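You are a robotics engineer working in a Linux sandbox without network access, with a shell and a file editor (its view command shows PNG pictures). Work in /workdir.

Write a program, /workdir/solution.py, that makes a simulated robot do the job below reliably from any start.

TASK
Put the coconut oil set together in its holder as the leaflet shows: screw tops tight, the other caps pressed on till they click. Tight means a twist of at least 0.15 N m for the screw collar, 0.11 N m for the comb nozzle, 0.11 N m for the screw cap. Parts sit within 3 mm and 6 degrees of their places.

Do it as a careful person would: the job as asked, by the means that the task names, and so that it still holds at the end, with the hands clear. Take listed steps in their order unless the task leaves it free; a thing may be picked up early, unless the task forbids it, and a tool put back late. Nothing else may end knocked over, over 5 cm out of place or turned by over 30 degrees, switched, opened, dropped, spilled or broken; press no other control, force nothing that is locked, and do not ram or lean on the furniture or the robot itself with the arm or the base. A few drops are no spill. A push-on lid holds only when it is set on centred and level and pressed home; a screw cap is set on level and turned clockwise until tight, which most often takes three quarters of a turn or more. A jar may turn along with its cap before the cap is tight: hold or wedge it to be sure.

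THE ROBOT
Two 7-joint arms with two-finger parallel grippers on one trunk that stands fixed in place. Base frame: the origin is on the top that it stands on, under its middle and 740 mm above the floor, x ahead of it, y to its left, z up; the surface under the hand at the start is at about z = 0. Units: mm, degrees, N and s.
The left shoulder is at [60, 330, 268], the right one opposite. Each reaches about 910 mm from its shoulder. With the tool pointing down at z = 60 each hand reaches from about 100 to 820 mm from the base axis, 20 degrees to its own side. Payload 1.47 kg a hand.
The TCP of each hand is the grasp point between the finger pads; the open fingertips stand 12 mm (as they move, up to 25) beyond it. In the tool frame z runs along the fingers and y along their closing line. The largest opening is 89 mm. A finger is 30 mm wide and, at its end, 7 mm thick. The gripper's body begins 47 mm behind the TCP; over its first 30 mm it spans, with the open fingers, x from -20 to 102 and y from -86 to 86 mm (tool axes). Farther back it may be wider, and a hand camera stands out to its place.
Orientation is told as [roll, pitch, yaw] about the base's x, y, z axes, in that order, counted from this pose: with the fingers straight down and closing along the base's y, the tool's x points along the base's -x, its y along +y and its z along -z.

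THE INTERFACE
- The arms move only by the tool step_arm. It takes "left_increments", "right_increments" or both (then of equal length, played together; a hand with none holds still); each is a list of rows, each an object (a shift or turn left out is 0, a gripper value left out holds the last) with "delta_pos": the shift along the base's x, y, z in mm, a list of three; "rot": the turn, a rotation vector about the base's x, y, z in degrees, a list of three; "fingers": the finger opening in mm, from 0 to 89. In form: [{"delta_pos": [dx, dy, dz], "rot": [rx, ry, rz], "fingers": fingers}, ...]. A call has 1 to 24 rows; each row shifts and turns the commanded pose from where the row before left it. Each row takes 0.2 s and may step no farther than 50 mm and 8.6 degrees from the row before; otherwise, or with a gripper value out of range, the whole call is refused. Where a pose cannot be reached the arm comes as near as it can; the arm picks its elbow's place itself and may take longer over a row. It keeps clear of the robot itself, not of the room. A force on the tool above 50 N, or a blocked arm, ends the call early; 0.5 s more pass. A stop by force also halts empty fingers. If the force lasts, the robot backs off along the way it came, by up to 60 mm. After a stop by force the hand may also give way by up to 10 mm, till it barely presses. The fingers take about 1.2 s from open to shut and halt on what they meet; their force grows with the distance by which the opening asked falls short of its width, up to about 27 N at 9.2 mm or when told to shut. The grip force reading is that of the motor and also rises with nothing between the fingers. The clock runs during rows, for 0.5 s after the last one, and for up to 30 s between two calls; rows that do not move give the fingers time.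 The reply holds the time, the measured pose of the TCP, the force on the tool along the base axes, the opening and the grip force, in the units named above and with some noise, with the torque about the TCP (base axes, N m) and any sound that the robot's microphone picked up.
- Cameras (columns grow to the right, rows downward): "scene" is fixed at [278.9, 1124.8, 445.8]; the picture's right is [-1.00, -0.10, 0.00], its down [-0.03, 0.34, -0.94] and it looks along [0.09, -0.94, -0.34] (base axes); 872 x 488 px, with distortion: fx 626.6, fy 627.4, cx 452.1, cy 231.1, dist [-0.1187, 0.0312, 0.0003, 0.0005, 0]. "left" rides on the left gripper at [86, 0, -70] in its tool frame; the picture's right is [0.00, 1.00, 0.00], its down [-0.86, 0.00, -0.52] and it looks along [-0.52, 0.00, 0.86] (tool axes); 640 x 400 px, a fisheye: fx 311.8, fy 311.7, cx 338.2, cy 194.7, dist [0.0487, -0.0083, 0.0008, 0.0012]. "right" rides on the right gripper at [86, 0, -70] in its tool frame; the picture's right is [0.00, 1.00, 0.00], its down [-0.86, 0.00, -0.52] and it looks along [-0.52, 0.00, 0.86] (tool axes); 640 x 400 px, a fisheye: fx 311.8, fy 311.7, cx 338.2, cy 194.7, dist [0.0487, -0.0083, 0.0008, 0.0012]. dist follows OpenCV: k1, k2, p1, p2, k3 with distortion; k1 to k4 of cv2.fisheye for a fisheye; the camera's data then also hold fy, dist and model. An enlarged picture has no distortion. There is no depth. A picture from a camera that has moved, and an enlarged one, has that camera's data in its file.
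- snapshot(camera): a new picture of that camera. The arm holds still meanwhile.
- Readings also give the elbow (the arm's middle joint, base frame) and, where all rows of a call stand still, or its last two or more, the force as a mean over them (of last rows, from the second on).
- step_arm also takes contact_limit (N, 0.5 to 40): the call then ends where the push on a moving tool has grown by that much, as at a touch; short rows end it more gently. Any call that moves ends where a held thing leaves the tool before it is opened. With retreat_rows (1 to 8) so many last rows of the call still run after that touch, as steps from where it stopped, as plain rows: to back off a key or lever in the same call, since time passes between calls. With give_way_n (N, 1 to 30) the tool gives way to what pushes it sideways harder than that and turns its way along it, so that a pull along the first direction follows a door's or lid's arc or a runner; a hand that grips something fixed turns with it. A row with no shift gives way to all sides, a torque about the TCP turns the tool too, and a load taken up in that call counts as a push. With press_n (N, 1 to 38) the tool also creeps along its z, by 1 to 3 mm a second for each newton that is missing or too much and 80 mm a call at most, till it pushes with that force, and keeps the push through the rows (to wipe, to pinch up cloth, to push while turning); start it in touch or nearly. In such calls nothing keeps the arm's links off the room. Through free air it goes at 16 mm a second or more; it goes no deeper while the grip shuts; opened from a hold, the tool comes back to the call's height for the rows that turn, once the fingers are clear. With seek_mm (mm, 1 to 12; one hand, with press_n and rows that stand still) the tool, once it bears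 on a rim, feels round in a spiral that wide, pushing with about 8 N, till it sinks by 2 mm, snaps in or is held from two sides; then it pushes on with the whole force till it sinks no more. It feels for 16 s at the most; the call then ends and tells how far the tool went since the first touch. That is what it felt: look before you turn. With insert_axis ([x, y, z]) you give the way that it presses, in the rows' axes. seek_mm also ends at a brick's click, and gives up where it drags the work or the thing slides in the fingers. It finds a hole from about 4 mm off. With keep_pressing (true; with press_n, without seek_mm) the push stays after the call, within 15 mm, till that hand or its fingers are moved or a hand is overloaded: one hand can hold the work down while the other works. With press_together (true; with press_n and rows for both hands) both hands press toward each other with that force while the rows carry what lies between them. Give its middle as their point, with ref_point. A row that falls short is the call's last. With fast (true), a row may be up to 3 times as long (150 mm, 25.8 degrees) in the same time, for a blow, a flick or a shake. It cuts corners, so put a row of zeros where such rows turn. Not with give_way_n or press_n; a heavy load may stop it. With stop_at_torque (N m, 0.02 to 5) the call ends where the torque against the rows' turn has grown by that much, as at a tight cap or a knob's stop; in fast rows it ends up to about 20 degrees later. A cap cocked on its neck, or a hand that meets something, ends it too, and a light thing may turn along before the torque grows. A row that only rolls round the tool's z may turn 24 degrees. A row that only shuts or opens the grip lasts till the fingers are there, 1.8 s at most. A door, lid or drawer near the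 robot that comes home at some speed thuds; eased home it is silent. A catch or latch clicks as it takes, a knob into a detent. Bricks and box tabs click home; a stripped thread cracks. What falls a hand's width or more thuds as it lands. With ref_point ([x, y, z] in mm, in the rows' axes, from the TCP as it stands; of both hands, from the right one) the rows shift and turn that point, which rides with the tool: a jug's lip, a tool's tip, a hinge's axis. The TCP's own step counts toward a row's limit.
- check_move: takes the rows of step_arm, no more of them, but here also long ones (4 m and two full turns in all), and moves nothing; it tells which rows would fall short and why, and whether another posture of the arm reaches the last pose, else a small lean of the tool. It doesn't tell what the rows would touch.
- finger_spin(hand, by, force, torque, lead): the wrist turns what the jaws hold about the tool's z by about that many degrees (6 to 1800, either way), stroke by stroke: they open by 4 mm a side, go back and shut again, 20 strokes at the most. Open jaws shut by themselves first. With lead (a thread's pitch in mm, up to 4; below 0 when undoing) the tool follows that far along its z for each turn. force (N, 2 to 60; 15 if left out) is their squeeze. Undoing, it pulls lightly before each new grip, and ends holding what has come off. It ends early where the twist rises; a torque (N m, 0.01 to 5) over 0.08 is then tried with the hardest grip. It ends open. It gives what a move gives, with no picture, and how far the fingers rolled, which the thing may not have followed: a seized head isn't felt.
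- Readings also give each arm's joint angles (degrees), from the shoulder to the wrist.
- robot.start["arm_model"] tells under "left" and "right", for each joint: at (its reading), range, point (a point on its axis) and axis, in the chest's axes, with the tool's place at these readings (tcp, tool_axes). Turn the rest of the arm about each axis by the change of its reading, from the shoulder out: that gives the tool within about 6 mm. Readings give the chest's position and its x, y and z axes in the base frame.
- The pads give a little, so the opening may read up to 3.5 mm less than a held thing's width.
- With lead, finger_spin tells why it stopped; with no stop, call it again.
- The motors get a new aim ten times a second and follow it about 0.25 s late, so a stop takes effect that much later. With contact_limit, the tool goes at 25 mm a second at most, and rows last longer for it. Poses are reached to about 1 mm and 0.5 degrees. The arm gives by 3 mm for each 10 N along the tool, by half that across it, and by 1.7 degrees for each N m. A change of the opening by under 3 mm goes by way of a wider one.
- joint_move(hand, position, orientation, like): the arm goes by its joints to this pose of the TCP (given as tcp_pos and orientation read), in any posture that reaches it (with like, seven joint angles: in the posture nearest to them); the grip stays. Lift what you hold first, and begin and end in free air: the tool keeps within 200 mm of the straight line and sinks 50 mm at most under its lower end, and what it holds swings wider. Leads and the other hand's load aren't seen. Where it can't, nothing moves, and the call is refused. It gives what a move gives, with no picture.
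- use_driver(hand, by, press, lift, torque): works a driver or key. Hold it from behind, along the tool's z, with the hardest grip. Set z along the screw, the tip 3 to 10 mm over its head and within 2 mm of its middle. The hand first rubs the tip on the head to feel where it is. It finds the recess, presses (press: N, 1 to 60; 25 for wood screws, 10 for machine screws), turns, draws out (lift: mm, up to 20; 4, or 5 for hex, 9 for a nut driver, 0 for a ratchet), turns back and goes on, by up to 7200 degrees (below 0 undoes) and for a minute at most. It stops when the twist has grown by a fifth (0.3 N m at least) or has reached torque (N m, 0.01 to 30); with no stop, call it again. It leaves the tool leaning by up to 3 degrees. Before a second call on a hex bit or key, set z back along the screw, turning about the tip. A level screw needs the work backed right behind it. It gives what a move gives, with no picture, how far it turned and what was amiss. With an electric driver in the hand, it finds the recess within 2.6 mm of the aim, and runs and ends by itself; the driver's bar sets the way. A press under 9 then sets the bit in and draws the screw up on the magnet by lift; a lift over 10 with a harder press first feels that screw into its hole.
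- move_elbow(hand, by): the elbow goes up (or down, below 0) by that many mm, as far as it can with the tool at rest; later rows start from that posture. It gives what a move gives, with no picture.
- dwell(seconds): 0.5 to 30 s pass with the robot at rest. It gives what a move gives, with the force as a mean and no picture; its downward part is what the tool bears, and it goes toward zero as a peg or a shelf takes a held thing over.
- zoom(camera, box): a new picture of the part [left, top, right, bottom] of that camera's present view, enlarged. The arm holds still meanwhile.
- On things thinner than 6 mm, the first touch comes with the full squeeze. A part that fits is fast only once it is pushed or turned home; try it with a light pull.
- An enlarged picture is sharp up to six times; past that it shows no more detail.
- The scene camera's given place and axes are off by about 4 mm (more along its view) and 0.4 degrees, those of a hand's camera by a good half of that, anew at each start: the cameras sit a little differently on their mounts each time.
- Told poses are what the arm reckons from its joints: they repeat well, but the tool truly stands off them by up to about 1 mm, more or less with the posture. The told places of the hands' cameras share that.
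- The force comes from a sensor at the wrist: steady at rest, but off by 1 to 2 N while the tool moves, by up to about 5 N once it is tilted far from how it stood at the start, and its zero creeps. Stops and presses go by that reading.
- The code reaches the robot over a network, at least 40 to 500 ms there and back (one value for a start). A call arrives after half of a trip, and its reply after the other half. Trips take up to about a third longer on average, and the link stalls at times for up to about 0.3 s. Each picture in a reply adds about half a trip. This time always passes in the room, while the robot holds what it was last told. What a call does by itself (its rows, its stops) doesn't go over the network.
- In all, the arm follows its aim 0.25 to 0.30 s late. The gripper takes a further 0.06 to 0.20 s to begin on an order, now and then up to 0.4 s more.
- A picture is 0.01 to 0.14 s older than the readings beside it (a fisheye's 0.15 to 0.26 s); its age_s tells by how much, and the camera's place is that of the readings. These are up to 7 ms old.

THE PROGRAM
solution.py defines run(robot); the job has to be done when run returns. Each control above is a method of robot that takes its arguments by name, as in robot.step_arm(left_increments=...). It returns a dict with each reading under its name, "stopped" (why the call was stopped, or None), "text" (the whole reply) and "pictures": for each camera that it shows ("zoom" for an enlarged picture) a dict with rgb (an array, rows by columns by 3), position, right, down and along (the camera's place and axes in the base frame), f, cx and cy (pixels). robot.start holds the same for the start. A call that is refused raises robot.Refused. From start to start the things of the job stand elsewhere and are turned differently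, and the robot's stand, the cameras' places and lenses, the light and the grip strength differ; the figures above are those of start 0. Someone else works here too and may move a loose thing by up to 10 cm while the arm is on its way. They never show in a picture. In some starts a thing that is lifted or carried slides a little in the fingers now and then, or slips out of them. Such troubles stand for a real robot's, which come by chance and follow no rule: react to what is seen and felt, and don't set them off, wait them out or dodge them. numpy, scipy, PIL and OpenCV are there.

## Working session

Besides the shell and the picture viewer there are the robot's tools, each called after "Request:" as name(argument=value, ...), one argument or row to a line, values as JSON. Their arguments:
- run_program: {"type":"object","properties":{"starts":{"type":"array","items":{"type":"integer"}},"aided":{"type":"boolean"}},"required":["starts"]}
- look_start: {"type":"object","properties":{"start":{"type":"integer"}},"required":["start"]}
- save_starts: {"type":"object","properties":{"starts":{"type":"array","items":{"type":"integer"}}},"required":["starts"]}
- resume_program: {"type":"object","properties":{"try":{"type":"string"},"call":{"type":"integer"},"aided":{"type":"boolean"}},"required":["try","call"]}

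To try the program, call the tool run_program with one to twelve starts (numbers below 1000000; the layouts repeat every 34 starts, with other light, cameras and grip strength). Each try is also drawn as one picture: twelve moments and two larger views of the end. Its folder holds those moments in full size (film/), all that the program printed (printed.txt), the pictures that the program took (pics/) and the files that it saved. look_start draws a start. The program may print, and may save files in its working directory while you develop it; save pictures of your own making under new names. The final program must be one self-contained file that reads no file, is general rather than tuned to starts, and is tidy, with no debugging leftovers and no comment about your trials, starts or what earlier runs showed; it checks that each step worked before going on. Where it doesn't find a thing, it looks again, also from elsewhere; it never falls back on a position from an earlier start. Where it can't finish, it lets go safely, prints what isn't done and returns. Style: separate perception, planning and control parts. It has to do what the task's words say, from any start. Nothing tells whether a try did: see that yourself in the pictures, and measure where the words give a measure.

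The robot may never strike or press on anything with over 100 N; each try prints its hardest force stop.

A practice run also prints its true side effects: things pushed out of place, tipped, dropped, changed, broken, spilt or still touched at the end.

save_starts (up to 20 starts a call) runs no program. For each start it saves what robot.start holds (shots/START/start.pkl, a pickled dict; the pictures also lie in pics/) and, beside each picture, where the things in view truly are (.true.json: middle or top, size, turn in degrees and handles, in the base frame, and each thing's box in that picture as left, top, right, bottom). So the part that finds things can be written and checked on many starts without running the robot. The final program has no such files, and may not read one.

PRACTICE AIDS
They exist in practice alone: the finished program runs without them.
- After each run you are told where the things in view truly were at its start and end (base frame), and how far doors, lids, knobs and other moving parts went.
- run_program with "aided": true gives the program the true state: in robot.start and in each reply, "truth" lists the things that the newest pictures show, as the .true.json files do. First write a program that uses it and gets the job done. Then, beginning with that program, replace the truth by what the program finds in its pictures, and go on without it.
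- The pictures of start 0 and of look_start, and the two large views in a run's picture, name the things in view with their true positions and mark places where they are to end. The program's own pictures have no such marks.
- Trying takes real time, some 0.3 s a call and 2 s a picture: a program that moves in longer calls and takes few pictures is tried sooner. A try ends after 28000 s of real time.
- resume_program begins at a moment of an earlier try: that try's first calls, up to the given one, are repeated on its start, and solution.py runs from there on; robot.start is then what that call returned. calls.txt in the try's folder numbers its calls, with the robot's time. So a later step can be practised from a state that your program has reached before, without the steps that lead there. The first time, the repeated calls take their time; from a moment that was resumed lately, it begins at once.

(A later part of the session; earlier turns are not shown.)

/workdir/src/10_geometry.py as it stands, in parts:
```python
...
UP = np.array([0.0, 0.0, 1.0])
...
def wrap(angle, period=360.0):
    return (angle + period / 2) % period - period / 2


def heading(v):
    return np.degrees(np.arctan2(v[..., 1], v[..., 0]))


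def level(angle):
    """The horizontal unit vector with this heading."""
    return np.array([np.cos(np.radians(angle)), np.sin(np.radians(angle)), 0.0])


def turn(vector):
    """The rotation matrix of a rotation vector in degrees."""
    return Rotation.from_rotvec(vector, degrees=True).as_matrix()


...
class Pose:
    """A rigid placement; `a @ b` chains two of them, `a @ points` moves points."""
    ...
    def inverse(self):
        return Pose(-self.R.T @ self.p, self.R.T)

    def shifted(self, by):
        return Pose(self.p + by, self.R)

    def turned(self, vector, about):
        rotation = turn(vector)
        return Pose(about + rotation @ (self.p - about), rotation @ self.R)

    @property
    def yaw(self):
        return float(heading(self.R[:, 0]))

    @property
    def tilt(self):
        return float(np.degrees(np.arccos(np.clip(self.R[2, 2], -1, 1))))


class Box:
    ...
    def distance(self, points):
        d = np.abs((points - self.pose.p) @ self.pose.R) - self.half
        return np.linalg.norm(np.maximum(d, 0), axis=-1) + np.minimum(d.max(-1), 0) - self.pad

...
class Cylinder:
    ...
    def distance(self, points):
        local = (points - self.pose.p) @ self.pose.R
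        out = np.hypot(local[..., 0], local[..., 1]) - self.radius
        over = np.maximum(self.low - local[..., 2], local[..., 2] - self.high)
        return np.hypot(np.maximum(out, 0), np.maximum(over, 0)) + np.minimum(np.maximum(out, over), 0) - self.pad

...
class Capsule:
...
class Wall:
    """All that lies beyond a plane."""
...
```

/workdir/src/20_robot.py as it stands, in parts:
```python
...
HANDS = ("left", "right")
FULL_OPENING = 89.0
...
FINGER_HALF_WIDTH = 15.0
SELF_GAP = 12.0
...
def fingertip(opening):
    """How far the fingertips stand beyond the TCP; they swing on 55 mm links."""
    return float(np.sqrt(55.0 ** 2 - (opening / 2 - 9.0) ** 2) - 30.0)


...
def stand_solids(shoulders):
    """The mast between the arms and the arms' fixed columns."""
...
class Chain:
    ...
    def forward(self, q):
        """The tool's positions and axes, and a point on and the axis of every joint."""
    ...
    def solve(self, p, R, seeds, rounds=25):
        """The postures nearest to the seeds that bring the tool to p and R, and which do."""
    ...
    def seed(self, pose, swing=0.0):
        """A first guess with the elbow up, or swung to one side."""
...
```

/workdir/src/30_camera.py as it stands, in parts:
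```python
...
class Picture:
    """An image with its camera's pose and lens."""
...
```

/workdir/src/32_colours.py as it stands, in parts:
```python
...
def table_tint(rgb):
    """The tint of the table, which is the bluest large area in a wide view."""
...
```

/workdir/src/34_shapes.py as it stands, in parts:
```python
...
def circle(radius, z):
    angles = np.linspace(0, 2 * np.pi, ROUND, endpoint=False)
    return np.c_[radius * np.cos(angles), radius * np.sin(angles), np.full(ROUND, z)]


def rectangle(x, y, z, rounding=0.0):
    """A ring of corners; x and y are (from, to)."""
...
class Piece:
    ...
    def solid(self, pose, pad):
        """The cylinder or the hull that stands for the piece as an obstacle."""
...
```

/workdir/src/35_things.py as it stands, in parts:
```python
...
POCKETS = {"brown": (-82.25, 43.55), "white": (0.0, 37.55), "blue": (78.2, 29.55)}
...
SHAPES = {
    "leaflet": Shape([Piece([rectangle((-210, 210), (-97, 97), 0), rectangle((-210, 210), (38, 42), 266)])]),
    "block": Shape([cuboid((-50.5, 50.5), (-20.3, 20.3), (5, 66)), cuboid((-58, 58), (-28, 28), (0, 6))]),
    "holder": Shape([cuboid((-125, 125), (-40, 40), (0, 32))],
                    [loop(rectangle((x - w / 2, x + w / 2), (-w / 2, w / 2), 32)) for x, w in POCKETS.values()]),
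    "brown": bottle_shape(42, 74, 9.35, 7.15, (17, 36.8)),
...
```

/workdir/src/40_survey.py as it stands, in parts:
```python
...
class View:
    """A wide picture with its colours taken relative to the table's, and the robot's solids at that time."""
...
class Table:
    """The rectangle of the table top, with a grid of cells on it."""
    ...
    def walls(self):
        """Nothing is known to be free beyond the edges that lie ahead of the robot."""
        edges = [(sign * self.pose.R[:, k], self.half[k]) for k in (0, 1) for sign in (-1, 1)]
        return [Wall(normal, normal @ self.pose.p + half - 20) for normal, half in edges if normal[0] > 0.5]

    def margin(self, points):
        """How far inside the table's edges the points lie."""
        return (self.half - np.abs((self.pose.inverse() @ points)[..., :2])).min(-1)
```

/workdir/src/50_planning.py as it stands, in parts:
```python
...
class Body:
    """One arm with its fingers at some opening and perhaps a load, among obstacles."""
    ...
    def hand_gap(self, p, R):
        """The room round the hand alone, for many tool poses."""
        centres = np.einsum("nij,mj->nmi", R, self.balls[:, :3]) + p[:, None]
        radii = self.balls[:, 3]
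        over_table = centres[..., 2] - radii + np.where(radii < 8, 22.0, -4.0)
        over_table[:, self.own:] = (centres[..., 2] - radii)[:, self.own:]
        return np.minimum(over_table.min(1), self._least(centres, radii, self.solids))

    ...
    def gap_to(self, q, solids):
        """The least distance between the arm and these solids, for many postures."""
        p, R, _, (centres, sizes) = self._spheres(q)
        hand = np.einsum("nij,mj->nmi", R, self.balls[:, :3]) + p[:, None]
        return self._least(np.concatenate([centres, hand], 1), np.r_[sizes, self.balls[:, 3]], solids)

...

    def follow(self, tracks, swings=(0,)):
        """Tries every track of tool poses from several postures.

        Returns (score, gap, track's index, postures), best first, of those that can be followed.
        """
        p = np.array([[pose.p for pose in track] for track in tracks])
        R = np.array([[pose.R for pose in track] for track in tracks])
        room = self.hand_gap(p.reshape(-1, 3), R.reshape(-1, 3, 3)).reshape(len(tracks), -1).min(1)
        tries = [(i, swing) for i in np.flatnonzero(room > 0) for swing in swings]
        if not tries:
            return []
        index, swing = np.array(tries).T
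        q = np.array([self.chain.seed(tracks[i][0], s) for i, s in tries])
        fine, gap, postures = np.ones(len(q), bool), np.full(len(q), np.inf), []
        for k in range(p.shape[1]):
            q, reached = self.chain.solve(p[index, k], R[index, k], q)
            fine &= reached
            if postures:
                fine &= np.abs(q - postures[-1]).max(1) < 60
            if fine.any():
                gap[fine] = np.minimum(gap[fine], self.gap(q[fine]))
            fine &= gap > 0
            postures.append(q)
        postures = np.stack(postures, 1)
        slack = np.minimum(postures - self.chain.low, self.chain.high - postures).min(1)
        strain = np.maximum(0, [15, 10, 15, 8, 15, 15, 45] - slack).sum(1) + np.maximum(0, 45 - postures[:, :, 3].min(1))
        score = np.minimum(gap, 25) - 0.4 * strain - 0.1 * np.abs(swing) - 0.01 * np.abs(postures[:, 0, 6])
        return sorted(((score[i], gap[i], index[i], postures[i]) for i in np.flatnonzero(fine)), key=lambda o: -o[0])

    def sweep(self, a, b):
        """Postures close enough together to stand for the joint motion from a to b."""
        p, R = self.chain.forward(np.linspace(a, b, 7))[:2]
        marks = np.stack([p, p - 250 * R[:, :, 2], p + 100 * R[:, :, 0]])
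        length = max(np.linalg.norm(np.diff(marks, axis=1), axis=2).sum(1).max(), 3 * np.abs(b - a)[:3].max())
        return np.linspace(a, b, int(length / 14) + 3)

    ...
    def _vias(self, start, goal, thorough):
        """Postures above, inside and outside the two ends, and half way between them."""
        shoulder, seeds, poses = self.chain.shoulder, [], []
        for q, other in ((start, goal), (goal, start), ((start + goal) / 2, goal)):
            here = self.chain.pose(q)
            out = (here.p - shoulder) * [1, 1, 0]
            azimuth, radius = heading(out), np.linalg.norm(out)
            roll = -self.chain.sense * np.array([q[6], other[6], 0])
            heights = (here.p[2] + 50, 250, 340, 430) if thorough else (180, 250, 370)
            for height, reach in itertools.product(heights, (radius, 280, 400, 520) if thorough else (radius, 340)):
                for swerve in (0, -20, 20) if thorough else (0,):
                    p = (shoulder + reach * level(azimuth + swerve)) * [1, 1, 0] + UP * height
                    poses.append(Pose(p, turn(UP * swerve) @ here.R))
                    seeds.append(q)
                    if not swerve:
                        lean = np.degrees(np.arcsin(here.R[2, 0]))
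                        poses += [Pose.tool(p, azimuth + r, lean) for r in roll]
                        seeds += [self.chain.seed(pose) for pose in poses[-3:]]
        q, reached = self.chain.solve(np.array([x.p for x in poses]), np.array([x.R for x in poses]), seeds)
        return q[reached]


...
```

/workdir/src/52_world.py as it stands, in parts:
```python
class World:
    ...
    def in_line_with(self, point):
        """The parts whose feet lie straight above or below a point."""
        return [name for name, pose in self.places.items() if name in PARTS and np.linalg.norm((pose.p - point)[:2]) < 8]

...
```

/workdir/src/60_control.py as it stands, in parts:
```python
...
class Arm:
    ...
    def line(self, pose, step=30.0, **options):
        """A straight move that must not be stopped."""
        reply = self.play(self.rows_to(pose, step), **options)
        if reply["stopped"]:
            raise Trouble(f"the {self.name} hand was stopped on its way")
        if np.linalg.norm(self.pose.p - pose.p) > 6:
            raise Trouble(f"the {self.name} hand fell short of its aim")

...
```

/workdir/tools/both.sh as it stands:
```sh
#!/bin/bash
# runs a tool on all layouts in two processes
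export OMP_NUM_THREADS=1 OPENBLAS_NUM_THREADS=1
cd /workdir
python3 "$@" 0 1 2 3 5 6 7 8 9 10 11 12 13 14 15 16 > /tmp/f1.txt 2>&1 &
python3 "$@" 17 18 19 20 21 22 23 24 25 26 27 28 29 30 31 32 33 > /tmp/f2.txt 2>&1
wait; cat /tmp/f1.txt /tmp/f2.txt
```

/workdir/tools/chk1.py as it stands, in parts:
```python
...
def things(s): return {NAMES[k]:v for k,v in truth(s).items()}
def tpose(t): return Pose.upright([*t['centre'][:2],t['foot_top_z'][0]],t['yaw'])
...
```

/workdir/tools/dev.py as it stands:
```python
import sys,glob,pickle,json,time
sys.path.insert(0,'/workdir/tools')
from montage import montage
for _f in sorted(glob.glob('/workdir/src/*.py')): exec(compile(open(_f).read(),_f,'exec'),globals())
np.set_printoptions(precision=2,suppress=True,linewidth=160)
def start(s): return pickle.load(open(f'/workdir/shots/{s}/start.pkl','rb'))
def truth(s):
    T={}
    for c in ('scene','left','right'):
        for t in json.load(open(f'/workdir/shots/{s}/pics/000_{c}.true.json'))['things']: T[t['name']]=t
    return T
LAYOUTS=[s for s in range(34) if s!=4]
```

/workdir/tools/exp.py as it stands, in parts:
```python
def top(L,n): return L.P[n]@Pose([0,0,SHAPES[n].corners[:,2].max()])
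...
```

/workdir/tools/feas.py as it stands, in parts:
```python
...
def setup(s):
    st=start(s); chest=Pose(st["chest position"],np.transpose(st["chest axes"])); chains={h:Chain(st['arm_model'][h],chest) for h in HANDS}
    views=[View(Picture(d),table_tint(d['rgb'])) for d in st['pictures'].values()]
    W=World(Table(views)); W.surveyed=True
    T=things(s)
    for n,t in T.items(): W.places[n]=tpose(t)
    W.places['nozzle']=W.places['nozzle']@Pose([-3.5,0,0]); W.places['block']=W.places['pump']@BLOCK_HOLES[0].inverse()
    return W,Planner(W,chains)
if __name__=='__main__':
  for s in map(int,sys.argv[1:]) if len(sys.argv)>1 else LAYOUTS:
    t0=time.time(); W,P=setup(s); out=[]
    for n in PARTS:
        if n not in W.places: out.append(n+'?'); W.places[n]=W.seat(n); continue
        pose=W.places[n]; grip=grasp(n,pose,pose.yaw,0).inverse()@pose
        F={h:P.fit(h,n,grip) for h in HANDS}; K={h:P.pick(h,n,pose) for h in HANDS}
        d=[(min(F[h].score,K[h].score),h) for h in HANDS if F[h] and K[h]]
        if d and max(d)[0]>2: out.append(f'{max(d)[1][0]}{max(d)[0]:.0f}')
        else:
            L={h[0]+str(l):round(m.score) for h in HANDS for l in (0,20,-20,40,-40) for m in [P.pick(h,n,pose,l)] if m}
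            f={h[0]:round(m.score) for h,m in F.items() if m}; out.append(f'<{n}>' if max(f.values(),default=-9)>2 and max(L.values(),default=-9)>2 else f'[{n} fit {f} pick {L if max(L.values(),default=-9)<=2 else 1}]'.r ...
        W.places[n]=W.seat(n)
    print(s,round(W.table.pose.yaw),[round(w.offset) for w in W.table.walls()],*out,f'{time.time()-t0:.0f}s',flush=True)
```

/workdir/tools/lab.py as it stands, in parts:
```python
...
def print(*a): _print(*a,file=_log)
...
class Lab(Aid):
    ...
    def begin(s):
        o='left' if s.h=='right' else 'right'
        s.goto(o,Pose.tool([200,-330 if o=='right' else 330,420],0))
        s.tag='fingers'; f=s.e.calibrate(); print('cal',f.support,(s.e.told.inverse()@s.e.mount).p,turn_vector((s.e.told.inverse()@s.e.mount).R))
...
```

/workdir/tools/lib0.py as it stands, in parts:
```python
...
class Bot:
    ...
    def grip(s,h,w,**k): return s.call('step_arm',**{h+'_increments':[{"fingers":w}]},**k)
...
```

```bash
cd /workdir && python3 - <<'E'
p='/workdir/src/50_planning.py'; s=open(p).read()
old=s[s.index('    def follow(self'):s.index('    def sweep(')]
new='''    def follow(self, tracks, swings=(0,), start=None):
        """Tries every track of tool poses, with the elbow swung in several ways or from one posture.

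        Returns (score, gap, track's index, postures), best first, of those that can be followed.
        """
        p = np.array([[pose.p for pose in track] for track in tracks])
        R = np.array([[pose.R for pose in track] for track in tracks])
        room = self.hand_gap(p.reshape(-1, 3), R.reshape(-1, 3, 3)).reshape(len(tracks), -1).min(1)
        tries = [(i, swing) for i in np.flatnonzero(room > 0) for swing in swings]
        if not tries:
            return []
        index, swing = np.array(tries).T
        q = np.array([self.chain.seed(tracks[i][0], s) if start is None else start for i, s in tries])
        alive, gap, postures = np.arange(len(q)), np.full(len(q), np.inf), np.zeros((len(q), p.shape[1], 7))
        for k in range(p.shape[1]):
            postures[alive, k], reached = self.chain.solve(p[index[alive], k], R[index[alive], k], q[alive])
            alive = alive[reached & ((k == 0) | (np.abs(postures[alive, k] - q[alive]).max(1) < 50))]
            if not len(alive):
                return []
            q = postures[:, k]
            gap[alive] = np.minimum(gap[alive], self.gap(q[alive]))
            alive = alive[gap[alive] > 0]
            if not len(alive):
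                return []
        slack = np.minimum(postures - self.chain.low, self.chain.high - postures).min(1)
        strain = np.maximum(0, [15, 10, 15, 8, 15, 15, 45] - slack).sum(1) + np.maximum(0, 45 - postures[:, :, 3].min(1))
        score = np.minimum(gap, 25) - 0.4 * strain - 0.1 * np.abs(swing) - 0.01 * np.abs(postures[:, 0, 6])
        return sorted(((score[i], gap[i], index[i], postures[i]) for i in alive), key=lambda option: -option[0])

'''
open(p,'w').write(s.replace(old,new))
E
cat > src/54_plans.py <<'E'


SWINGS = (0, -30, 30, -60, 60)
SPARE_OPENING = 14.0
ROLL_LIMIT = 152.0
TRAVEL_HEIGHT = 122.0
HOVER = {"roller": 22.0, "nozzle": 20.0}
LEANS = (0, -15, 15, -30, 30, 45, -45, 60, 70)
GOOD_SCORE = 3.0


class Move(NamedTuple):
    """A way to a tool pose: from a height at which the arm may travel to a hover, and on in a straight line."""

    hand: str
    high: Pose
    hover: Pose
    goal: Pose
    postures: np.ndarray
    score: float


class Leg(NamedTuple):
    """How a part is picked up, and where it is then set down on the table unless it goes to its seat."""

    pick: Move
    lean: float
    spot: np.ndarray | None
    score: float


def other_hand(hand):
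    return HANDS[1 - HANDS.index(hand)]


def regrip_opening(name):
    return 50.0 if name == "nozzle" else PARTS[name].width + 10


def is_upright(pose):
    return pose.tilt < 20


def is_inverted(pose):
    return pose.tilt > 160


def lowest(name, pose):
    return (pose @ SHAPES[name].corners)[:, 2].min()


def grasp(name, pose, facing, lean):
    """The tool pose that grips a part, reckoned from the fingertips' lower corner."""
    part = PARTS[name]
    tool = Pose.tool((0, 0, 0), facing, lean)
    side = -np.sign(lean) or 1.0
    if is_upright(pose) or is_inverted(pose):
        foot = pose @ (0, 0, part.reach if is_upright(pose) else SHAPES[name].height - 3)
        corner = foot + side * level(facing) * FINGER_HALF_WIDTH * max(0.0, 1 - abs(lean) / 45)
    else:
        corner = pose @ (0, 0, part.waist)
        corner[2] = max(1.0, corner[2] - 14)
    return tool.shifted(corner - tool @ (side * FINGER_HALF_WIDTH, 0, fingertip(part.width)))


def facings(name, pose, lean):
    """The headings that the camera may have in a grasp; a lying part is gripped so that it can be raised."""
    if not (is_upright(pose) or is_inverted(pose)):
        return np.array([heading(pose.R[:, 2]) + 180 * (lean > 0)])
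    if name == "nozzle":
        return pose.yaw + np.add.outer([0, 180], [0, -13, 13, -26, 26]).ravel()
    return pose.yaw + np.arange(0, 360, 90 if name in POCKETS else 15)


def load_balls(name, grip):
    """Balls (x, y, z, radius) that fill a held part, in the tool frame."""
    corners = SHAPES[name].corners
    radius = np.hypot(corners[:, 0], corners[:, 1]).max()
    heights = np.linspace(radius / 2, SHAPES[name].height - radius / 2, 5)
    return np.c_[grip @ np.outer(heights, UP), np.full(5, radius)]


def lowest_finger_point(tool, opening):
    return (tool @ [(x, 0, fingertip(opening)) for x in (-FINGER_HALF_WIDTH, FINGER_HALF_WIDTH)])[:, 2].min()


def between(a, b):
    return Pose((a.p + b.p) / 2, a.R)


def best_of(options):
    return max(filter(None, options), key=lambda option: option.score, default=None)


def first_good(options):
    """The first option that is good enough, or else the best."""
    poor = []
    for option in filter(None, options):
        if option.score > GOOD_SCORE:
            return option
        poor.append(option)
    return best_of(poor)


class Planner:
    """Chooses hands, grasps and postures. The hand that is not at work waits in one of its resting postures."""

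    def __init__(self, world, chains):
        self.world, self.chains = world, chains
        self.stand = stand_solids([chain.shoulder for chain in chains.values()])
        self.rests = {hand: self._rests(hand) for hand in HANDS}

    def body(self, hand, opening, skip=(), load=None, others=()):
        """The arm among its obstacles; of the other arm, only the shoulder counts unless `others` are given."""
        shoulder = self.chains[other_hand(hand)].shoulder
        solids = self.world.solids(skip) + self.stand + (list(others) or [Capsule(shoulder, shoulder + 60 * UP, 52, SELF_GAP)])
        return Body(self.chains[hand], solids, opening, load)

    def _rests(self, hand):
        """Postures with the hand high up round its own shoulder, each with the arm's solids."""
        chain = self.chains[hand]
        body = Body(chain, self.world.table.walls() + self.stand + [Wall(-UP, -290.0)], FULL_OPENING)
        poses = [Pose.tool(chain.shoulder + reach * level(a) + UP * rise, a)
                 for reach, rise in ((260, 150), (410, 110)) for a in range(-160, 161, 20)]
        return [(q[0], chain.solids(q[0], FULL_OPENING)) for _, gap, _, q in body.follow([[pose] for pose in poses]) if gap > 25]

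    def room(self, hand, postures, solids):
        """How far these postures of an arm stay from the solids."""
        return Body(self.chains[hand], [], FULL_OPENING).gap_to(np.atleast_2d(postures), solids).min()

    def rests_for(self, hand, postures, now):
        """The other arm's resting postures that leave room for these postures, the handiest first."""
        rated = [(self.room(hand, postures, solids), q) for q, solids in self.rests[other_hand(hand)]]
        rated.sort(key=lambda entry: 0.1 * np.abs(entry[1] - now)[:4].sum() - min(entry[0], 60))
        return [q for room, q in rated if room > 0]

    def _best(self, hand, body, hovers, goals, rise, bonus=0.0):
        """The best of the ways to these goals; `rise` is how far over its goal a way has to begin."""
        options = body.follow([[hover, between(hover, goal), goal] for hover, goal in zip(hovers, goals)], SWINGS)
        bonus = np.broadcast_to(bonus, len(goals))
        options.sort(key=lambda option: -option[0] - bonus[option[2]])
        asides = [np.zeros(3)] + [80 * level(a) for a in range(0, 360, 45)]
        for score, _, i, postures in options[:10]:
            hover, goal = hovers[i], goals[i]
            highs = [hover.shifted(aside + UP * max(goal.p[2] + rise - hover.p[2], 0)) for aside in asides]
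            ups = body.follow([[between(hover, high), high] for high in highs], start=postures[0])
            if ups:
                up_score, _, k, up = max(ups, key=lambda option: min(option[0], score) - 8 * (option[2] > 0))
                postures = np.vstack([up[::-1], postures])
                if any(self.room(hand, postures, solids) > 0 for _, solids in self.rests[other_hand(hand)]):
                    return Move(hand, highs[k], hover, goal, postures, min(score, up_score + 5) + bonus[i])
        return None

    def pick(self, hand, name, pose, lean=0.0):
        """The best way to take hold of a part, or None."""
        opening = PARTS[name].width + SPARE_OPENING
        goals = [grasp(name, pose, facing, lean) for facing in facings(name, pose, lean)]
        depth = (pose @ SHAPES[name].corners)[:, 2].max() + 20 - lowest_finger_point(goals[0], opening)
        if name == "pump" and is_upright(pose):
            hovers = [goal.shifted(UP * 66) for goal in goals]
        else:
            hovers = [goal.shifted(-goal.R[:, 2] * depth) for goal in goals]
        body = self.body(hand, opening, [name] + self.world.in_line_with(pose.p))
        askew = np.abs(wrap(facings(name, pose, lean) - pose.yaw, 180)) if name == "nozzle" and is_upright(pose) else 0
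        return self._best(hand, body, hovers, goals, TRAVEL_HEIGHT - lowest(name, pose), -0.1 * askew)

    def put(self, hand, name, grip, places, clear, skip=()):
        """The best way to bring a held part down into one of these poses from above the height `clear`, or None."""
        goals = [place @ grip.inverse() for place in places]
        low = lowest(name, places[0])
        body = self.body(hand, PARTS[name].width + SPARE_OPENING, [name, *skip])
        return self._best(hand, body, [goal.shifted(UP * (clear - low)) for goal in goals], goals, TRAVEL_HEIGHT - low)

    def fit(self, hand, name, grip):
        """The best way to bring a held part down to its seat, or None."""
        seat = self.world.seat(name)
        stack = [other for other in self.world.in_line_with(seat.p) if other != name]
        clear = self.world.top(stack + ["holder"]) + HOVER.get(name, 14.0)
        places = [Pose.upright(seat.p, seat.yaw + yaw) for yaw in range(0, 360, 90 if name in POCKETS else 15)]
        if PARTS[name].how != "screw":
            return self.put(hand, name, grip, places, clear, stack)
        moves = [self.put(hand, name, grip, places[k:k + 6], clear, stack) for k in range(0, len(places), 6)]
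        return best_of(self._wound_back(move, name) for move in moves if move)

    def set_down(self, hand, name, grip, spot):
        """The best way to stand a held part on the table, or to lay it there if it cannot be stood up in one go."""
        attitude = np.eye(3)
        if grip.R[2, 2] > 0.3:
            attitude = turn([0, 90, 0]) @ turn(UP * -heading(np.cross(grip.R[1], UP)))
        places = [Pose(spot, turn(UP * yaw) @ attitude) for yaw in range(0, 360, 30)]
        fingers = lowest_finger_point(places[0] @ grip.inverse(), PARTS[name].width)
        lift = max(-lowest(name, places[0]), 1.0 - fingers)
        return self.put(hand, name, grip, [place.shifted(UP * lift) for place in places], lift + 35)

    def leg(self, name):
        """The next leg of a part's way to its seat, or None."""
        pose, upright = self.world.places[name], Pose()
        leans = LEANS[:1] if PARTS[name].how == "screw" else LEANS[:5]
        fits = functools.cache(lambda hand, lean: self.fit(hand, name, grasp(name, upright, 0, lean).inverse()))
        picks = functools.cache(lambda hand, lean: self.pick(hand, name, pose, lean))

        def direct(hand, lean):
            if is_upright(pose) and fits(hand, lean) and picks(hand, lean):
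                return Leg(picks(hand, lean), lean, None, min(fits(hand, lean).score, picks(hand, lean).score))
            return None

        def options():
            for lean in leans:
                yield best_of(direct(hand, lean) for hand in HANDS)
                fit = best_of(fits(hand, lean) for hand in HANDS)
                if fit and name != "pump" and not (direct(fit.hand, lean) and fit.score <= picks(fit.hand, lean).score):
                    yield self._relay(name, picks, fit, lean)

        return first_good(options())

    def _relay(self, name, picks, fit, fit_lean):
        """A leg to a free spot from which the hand that can fit the part can pick it up."""
        pose = self.world.places[name]
        leans = LEANS if is_upright(pose) else (50, 60, -45, 40, 70, -55)
        lean, pick = first_good_pair((lean, best_of(picks(hand, lean) for hand in HANDS)) for lean in leans)
        if not pick:
            return None
        for spot in self.free_spots(name, pick.hand, fit.hand)[:6]:
            moves = [self.set_down(pick.hand, name, pick.goal.inverse() @ pose, spot),
                     self.pick(fit.hand, name, Pose(spot), fit_lean)]
            if all(moves) and min(move.score for move in moves) > GOOD_SCORE:
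                return Leg(pick, lean, spot, min(pick.score, fit.score) - 0.5)
        return None

    def free_spots(self, name, *hands):
        """Clear places on the table that suit these hands, the best first."""
        cells = self.world.table.cells[::12, ::12].reshape(-1, 3)
        solids = self.world.solids([name]) + self.stand
        room = np.min([solid.distance(cells + UP * z) for solid in solids for z in (10, 90)], 0)
        room = np.minimum(room, self.world.table.margin(cells) - 40)
        strain = sum(np.abs(np.linalg.norm((cells - self.chains[hand].shoulder)[:, :2], axis=1) - 420) for hand in hands)
        cost = strain / len(hands) + 0.1 * np.linalg.norm(cells - self.world.places[name].p, axis=1) - 2 * np.minimum(room, 130)
        return [cells[i] for i in np.argsort(cost) if room[i] > 50]

    def roll_range(self, hand, name, q, others=()):
        """How far the wrist can turn clockwise, and how far back, with the fingers open for a new grip."""
        chain = self.chains[hand]
        body = self.body(hand, regrip_opening(name), self.world.in_line_with(chain.pose(q).p) + [name], others=others)
        sign = -np.sign(chain.forward(q)[3][0, 6, 2])
        ranges = []
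        for direction in (sign, -sign):
            rolls = np.arange(0, ROLL_LIMIT - direction * q[6], 6.0)
            free = body.gap(q + np.outer(direction * rolls, np.eye(7)[6])) > 4 if len(rolls) else []
            ranges.append(6.0 * max(np.cumprod(free).sum() - 1, 0))
        return ranges

    def _wound_back(self, move, name):
        """The same move with the wrist turned back as far as it can, to leave room for screwing."""
        ahead, back = np.min([self.roll_range(move.hand, name, q) for q in move.postures[[0, 2, -1]]], 0)
        spare = max(back - 12, 0)
        high, hover, goal = (pose.turned(UP * spare, pose.p) for pose in (move.high, move.hover, move.goal))
        roll = np.eye(7)[6] * np.sign(self.chains[move.hand].forward(move.postures[0])[3][0, 6, 2])
        postures = np.vstack([move.postures + spare * roll, move.postures[-1] - np.outer(np.linspace(-back, ahead, 7), roll)])
        return Move(move.hand, high, hover, goal, postures, move.score + 0.1 * min(ahead + back - 200, 40))
E
python3 - <<'E'
p='/workdir/src/54_plans.py'; s=open(p).read()
s=s.replace('''        lean, pick = first_good_pair((lean, best_of(picks(hand, lean) for hand in HANDS)) for lean in leans)
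        if not pick:
            return None
''','''        pick = first_good(best_of(picks(hand, lean) for hand in HANDS) for lean in leans)
        if not pick:
            return None
''').replace("Leg(pick, lean, spot,","Leg(pick, spot,").replace("Leg(picks(hand, lean), lean, None,","Leg(picks(hand, lean), None,").replace("    lean: float\n    spot","    spot")
open(p,'w').write(s)
p='/workdir/src/10_geometry.py'; s=open(p).read()
s=s.replace('''    @property
    def tilt(self):''','''    @property
    def lean(self):
        """Of a tool pose: by how much the camera's side is lifted."""
        return float(np.degrees(np.arcsin(np.clip(self.R[2, 0], -1, 1))))

    @property
    def tilt(self):''')
open(p,'w').write(s)
p='/workdir/src/50_planning.py'; s=open(p).read()
s=s.replace('''                        lean = np.degrees(np.arcsin(here.R[2, 0]))
                        poses += [Pose.tool(p, azimuth + r, lean) for r in roll]''','''                        poses += [Pose.tool(p, azimuth + r, here.lean) for r in roll]''')
open(p,'w').write(s)
p='/workdir/tools/feas.py'; s=open(p).read()
s=s[:s.index("if __name__")]+'''if __name__=='__main__':
  for s in map(int,sys.argv[1:]) if len(sys.argv)>1 else LAYOUTS:
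    t0=time.time(); W,P=setup(s); out=[]
    for n in PARTS:
        o=''
        for k in range(3):
            if n not in W.places: o=n+'?'; break
            L=P.leg(n)
            if not L: o+=f'[{n} FAIL]'; break
            l=round(L.pick.goal.lean); o+=f"{L.pick.hand[0]}{L.score:.0f}"+(f'@{l}' if l else '')
            if L.spot is None: break
            o+='>'; W.places[n]=Pose(L.spot)
        out.append(o); W.places[n]=W.seat(n)
    print(s,*out,f'{time.time()-t0:.0f}s',flush=True)
'''
open(p,'w').write(s)
E
tools/both.sh tools/feas.py
```

```text
0 l25 l24 l11 l4 r22 l24 l25 l19 l25 l25 l25 6s
1 r24>l25 l24 r12 l4 r25 l25 l25 l24 r25 l25 r21>l25 8s
2 r25 r18 l12 r4 r20 r25 l25 l25 l25 l25 r25 8s
3 l25 l24 l12 l4 r23 r7@-15>r19 r16 l24 l25 r11@-30>r25 r25 11s
5 r25 l25 l12 l4 l14 r19 r9@15>l25 l22@-15>l25 l17 r25 r20@-15>l25 13s
6 r25 l25 r11 r4 l18>r25 l24>r25 r24 l16@-15>r24 r25 r25 r25 10s
7 l25 l25 l10>r10 l4 r22 r25 r6@-30>r25 l22 r25 l25 l25 10s
8 l25 l25 l12 l4 r10 l25 r25 l23@-15>l25 l25 r25 r25 11s
9 l25 l25 l10 l4 l25 l25 r7@-15>l25 r6 l25 r25 l18 9s
10 l25 l15 l11 l4 r24>l12 l18 r25 l25 l25 l25 l20@-15>l25 9s
11 l25 l21 l12 l4 r24>l25 r18@-15>l25 l25 l25 l25 l16 r24>l25 6s
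12 r25 l25 l12 r4 r23 r24 r25 r25 r25 r25 r25 7s
13 l24>r24 l15@-15>r24 l12 l4 r25 cap? r24 l24 l23 l24 r24 7s
14 r24 r25 r11 r4 r25 r25 r24 r24 r25 r25 r25 5s
15 l24>r25 l18>r19 l6>r7@-15 l4 r23 l-2@60>r9 l24>r25 r23 r25 r25 r25 13s
16 l25 r22 l11 l4 r25 r25 l4 r14 l25 l25 r24>l25 7s
17 r25 l25 l12 l4 r25 r25 r25 l24 l25 r4@-15>r25 l6 9s
18 r25@-15 r24 r12 r4 r25 r25 r21 l24 r18 r24 r24 7s
19 l25 r24 l12 r4 r25 r25 r24@-15>r25 r3@-30>l24 l25 l23 r25 11s
20 r15 r25 l12 r4 r15 r25 l25 r24 l3@-15>l25 r25 r23 8s
21 r25 l25 r6 r4 l12 r25 l25 l25 r25 r25 r24 8s
22 l23>r24 l24>r24 l11 r4 l25 r24>l25 l5@-15>r24 l24 l25 r25 l24>r25 11s
23 r24 r25 l11>r12 l4 l13 r25 l25 l24 r25 l20 r25 8s
24 r24 r25 l11@-15>r12 r4 r25 r25 r24 l25 r6 r25 r25 8s
25 r22 l25 l3 r4 l25 [cap FAIL] r25 r17 r25 l21 l24 9s
26 l24>r25 l25 l12 r4 r25 r25 r25 r25 l25 r18 r25 7s
27 l24@-15>l25 l-2@70>r25 r12 l4 r21 l24 l25 r12 r25 r13@-15>l25 r24>l25 11s
28 l25 r25 l12 r4 r25 r25 r21 l25 l7@-30>r25 r25 r25 8s
29 l18 l24 l12 l4 r25 r25 l14 l21 l25 r7@-15>l10 l24 7s
30 r24>l25 r25 l11@-15>r12 l4 l12@-15>l25 l17 l25 l25 l20 l25 r24>l24 10s
31 l25 l25 r12 r4 r25 r25 r25 r21 r11 r21 l25 8s
32 r25 l24 r11 r4 r14 r25 r25 l24 r25 l19 r25 7s
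33 r25 r25 l11 r4 r19>l25 r24>l25 r24 l25 r25 r25 r25 9s
```

```bash
cd /workdir
rm -f view/a.png; python3 - <<'E'
import sys; sys.path.insert(0,'/workdir/tools')
from dev import *
st=start(3)
ims=[st['pictures'][c]['rgb'][:,:,::-1] for c in('scene','left','right')]
a=cv2.resize(ims[0],None,fx=1280/872,fy=1280/872,interpolation=cv2.INTER_CUBIC)
cv2.imwrite('view/a.png',np.vstack([a,np.hstack(ims[1:])]))
E
cat tools/bundle.py tools/col.py tools/montage.py
```

```text
from side import *
import copy
def observe(shape,pose,pic,covers=(),width=1.5,count=400):
    P,A=shape.outline(pose,pic,covers,count)
    a,b=shape.edges[:,0],shape.edges[:,1]
    idx=np.argmin(segment_distance(P[:,None],a[None],b[None]),1); fr=((P-a[idx])*(b-a)[idx]).sum(1)/((b-a)[idx]**2).sum(1)
    px=pic.project(pose@P); t=unit(pic.project(pose@(P+.1*A))-px); n=t[:,::-1]*[1,-1]
    off,st=pic.edges_near(px,n,width); k=st>.3
    return idx[k],fr[k],(px+off[:,None]*n)[k],n[k],st[k]
def resid(shape,pose,pic,obs):
    idx,fr,px,n,st=obs; a,b=shape.edges[idx,0],shape.edges[idx,1]
    return ((pic.project(pose@(a+fr[:,None]*(b-a)))-px)*n).sum(1)*np.sqrt(st)
def at(pic,pose):
    p=copy.copy(pic); p.pose=pose; return p
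def P6(v): return Pose(v[:3],turn(v[3:6]))
def arm_of(d):
    return min(HANDS,key=lambda h:np.linalg.norm(tool(d,h).p-d['position']))
import sys; sys.path.insert(0,'/workdir/tools')
from dev import *
from chk1 import things,tpose,NAMES
D={}; crops={}
for s in LAYOUTS:
    st=start(s); T=things(s)
    for c in ('left','right','scene'):
        p=Picture(st['pictures'][c]); t=tints(p.rgb)-table_tint(p.rgb)
        for tt in json.load(open(f'shots/{s}/pics/000_{c}.true.json'))['things']:
            n=NAMES[tt['name']]; P=tpose(tt)
            if n=='leaflet': pts=P@[[x,-97+135*z/266,z] for x in range(-190,190,20) for z in range(10,200,20)]
            elif n=='holder': pts=P@[[x,y,32] for x in range(-115,115,10) for y in(-32,32)]
            elif n=='pump': n='block'; pts=Pose.upright([*P.p[:2],0],P.yaw)@[[x,y,50] for x in range(10,50,5) for y in(-10,0,10)]
            elif n in POCKETS: h=POCKETS[n][1]/2-5; pts=P@[[x,y,z] for x in(-h,h) for y in(-h,h) for z in (8,16,SHAPES[n].corners[:,2].max()-16)]
            else:
                if n=='nozzle': P=P@Pose([-3.5,0,0])
                pts=P@[[0,0,SHAPES[n].middle[2] if n!='nozzle' else 12]]
            uv=p.project(pts); uv=uv[p.inside(uv,8)]
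            if not len(uv) or c=='scene': continue
            u=np.round(uv).astype(int); D.setdefault(n,[]).append(np.median(t[u[:,1],u[:,0]],0))
            if len(pts)==1: crops.setdefault(n,[]).append(cv2.resize(p.rgb[u[0,1]-8:u[0,1]+8,u[0,0]-8:u[0,0]+8,::-1],(48,48),interpolation=cv2.INTER_NEAREST))
for n,v in D.items(): print(n,len(v),*[np.percentile(np.array(v)[:,k],[10,30,50,70,90]) for k in range(3)])
cv2.imwrite('view/a.png',np.vstack([np.hstack((v+[v[0]*0]*30)[:30]) for v in crops.values()]))
import sys, cv2, numpy as np
def montage(files, cols, scale=1.0, labels=None):
    ims=[cv2.imread(f) if isinstance(f,str) else f for f in files]
    h=max(i.shape[0] for i in ims); w=max(i.shape[1] for i in ims)
    rows=(len(ims)+cols-1)//cols
    M=np.zeros((rows*h,cols*w,3),np.uint8)
    for k,i in enumerate(ims):
        r,c=divmod(k,cols)
        M[r*h:r*h+i.shape[0],c*w:c*w+i.shape[1]]=i
        if labels: cv2.putText(M,str(labels[k]),(c*w+5,r*h+20),0,0.6,(0,0,255),2)
    if scale!=1: M=cv2.resize(M,None,fx=scale,fy=scale,interpolation=cv2.INTER_AREA if scale<1 else cv2.INTER_CUBIC)
    return M
if __name__=='__main__':
    out,cols,scale=sys.argv[1],int(sys.argv[2]),float(sys.argv[3])
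    fs=sys.argv[4:]
    cv2.imwrite(out,montage(fs,cols,scale,[f.split('/')[-1][:-4] if 'shots' not in f else f.split('/')[1] for f in fs]))
```

View /workdir/view/a.png

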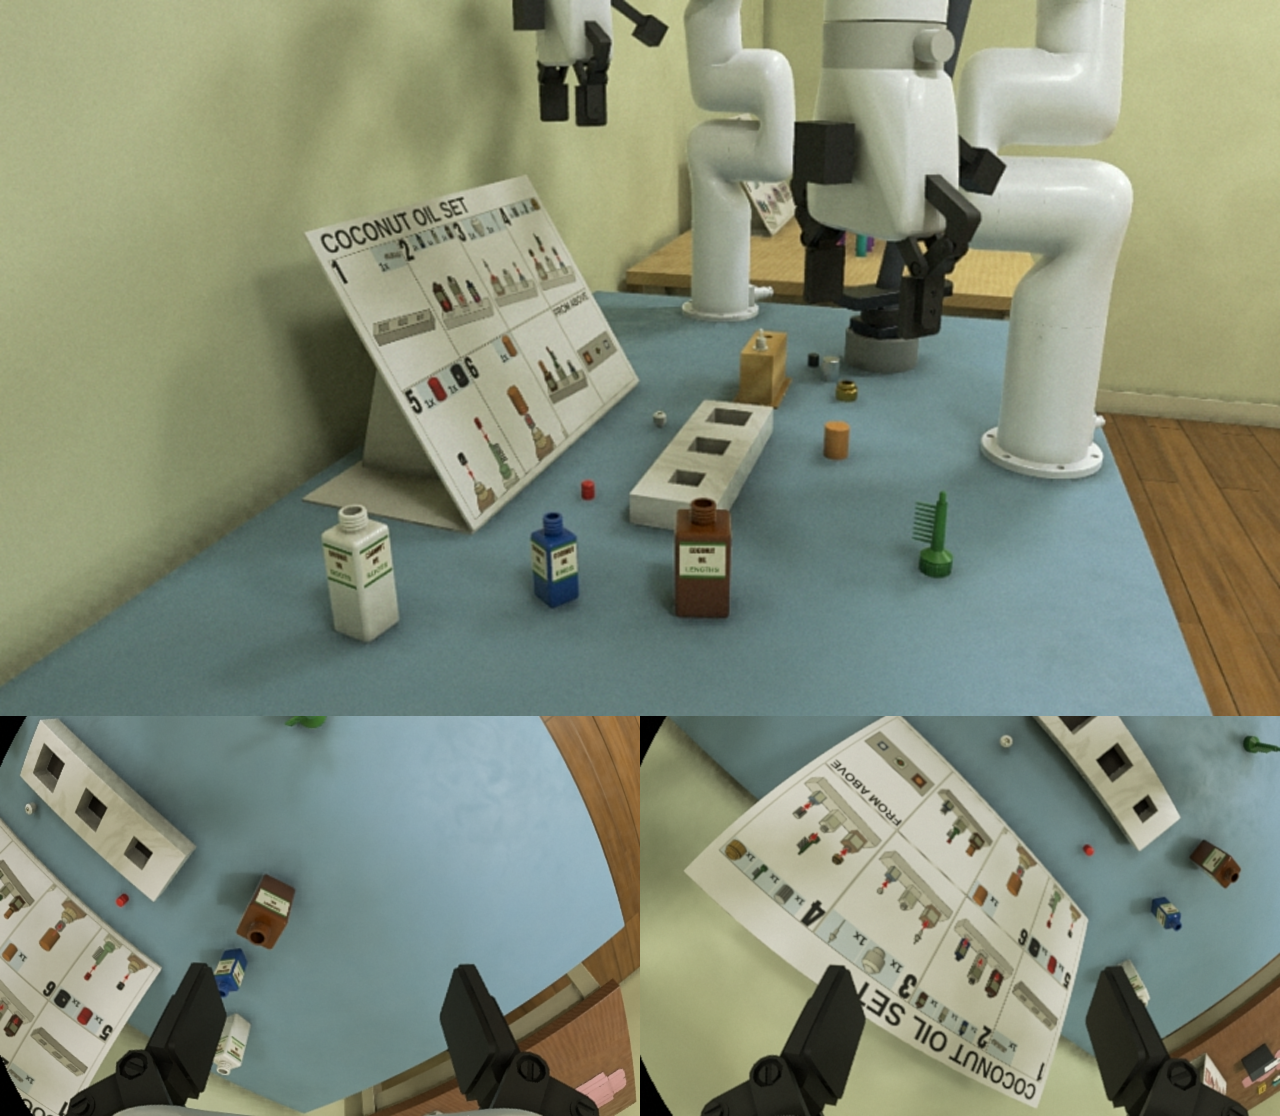

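```bash
cd /workdir && cat > /tmp/d.py <<'E'
import sys; sys.path.insert(0,'/workdir/tools')
from chk1 import *
im=np.full((900,1500,3),255,np.uint8); out=[]
for s in LAYOUTS:
    st=start(s); views=[View(Picture(d),table_tint(d['rgb'])) for d in st['pictures'].values()]; tb=Table(views); T=things(s)
    L=tpose(T['leaflet']); y=tb.pose.yaw+round(wrap(L.yaw-tb.pose.yaw)/90)*90; F=Pose.upright(tb.pose.p,y).inverse()
    out.append(f"{s}:{wrap(L.yaw-y):.0f},{(F@L.p)[0]:.0f},{(F@L.p)[1]:.0f}")
    for n,t in T.items():
        p=F@np.array(t['centre']); cv2.circle(im,(int(750+p[0]),int(450-p[1])),4,(0,0,255) if n=='holder' else (255,0,0) if n=='leaflet' else (0,0,0),-1)
    for o in([0,0,0],[60,330,0],[60,-330,0]):
        p=F@np.array(o,float); cv2.circle(im,(int(750+p[0]),int(450-p[1])),50,(0,160,0),1)
    if s==0: print(tb.half, st['pictures']['scene']['position'])
    if s<12: print(s,np.round(F@np.array(st['pictures']['scene']['position'])),end=' ')
print(*out)
cv2.rectangle(im,(75,50),(1425,850),(0,0,0),1); rm=cv2.imwrite('view/a.png',cv2.resize(im,None,fx=.6,fy=.6,interpolation=cv2.INTER_AREA))
E
rm view/a.png; python3 /tmp/d.py
```

```text
[681.12 408.98] [ 278.9 1124.8  445.8]
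0 [-575. -733.  446.] 1 [-694. -373.  512.] 2 [ 545. -648.  505.] 3 [-837. -194.  403.] 5 [-695. -372.  418.] 6 [ 755. -425.  449.] 7 [-926. -191.  428.] 8 [-597. -627.  354.] 9 [-600. -720.  464.] 10 [-830. -304.  524.] 11 [-764. -433.  471.] 0:4,50,287 1:0,-97,264 2:-6,75,252 3:-1,16,278 5:4,12,245 6:0,41,277 7:-4,-107,249 8:1,-26,284 9:2,-98,289 10:-10,-46,207 11:-5,35,265 12:2,36,272 13:2,124,239 14:-2,93,258 15:6,91,259 16:5,-18,250 17:-2,-13,268 18:-6,22,267 19:5,45,237 20:-8,3,258 21:4,86,225 22:-0,-37,231 23:-4,-107,260 24:-10,20,257 25:-5,56,220 26:2,-2,261 27:0,-30,173 28:-1,8,281 29:2,25,261 30:2,28,257 31:-0,26,240 32:2,77,236 33:-2,-36,278
```

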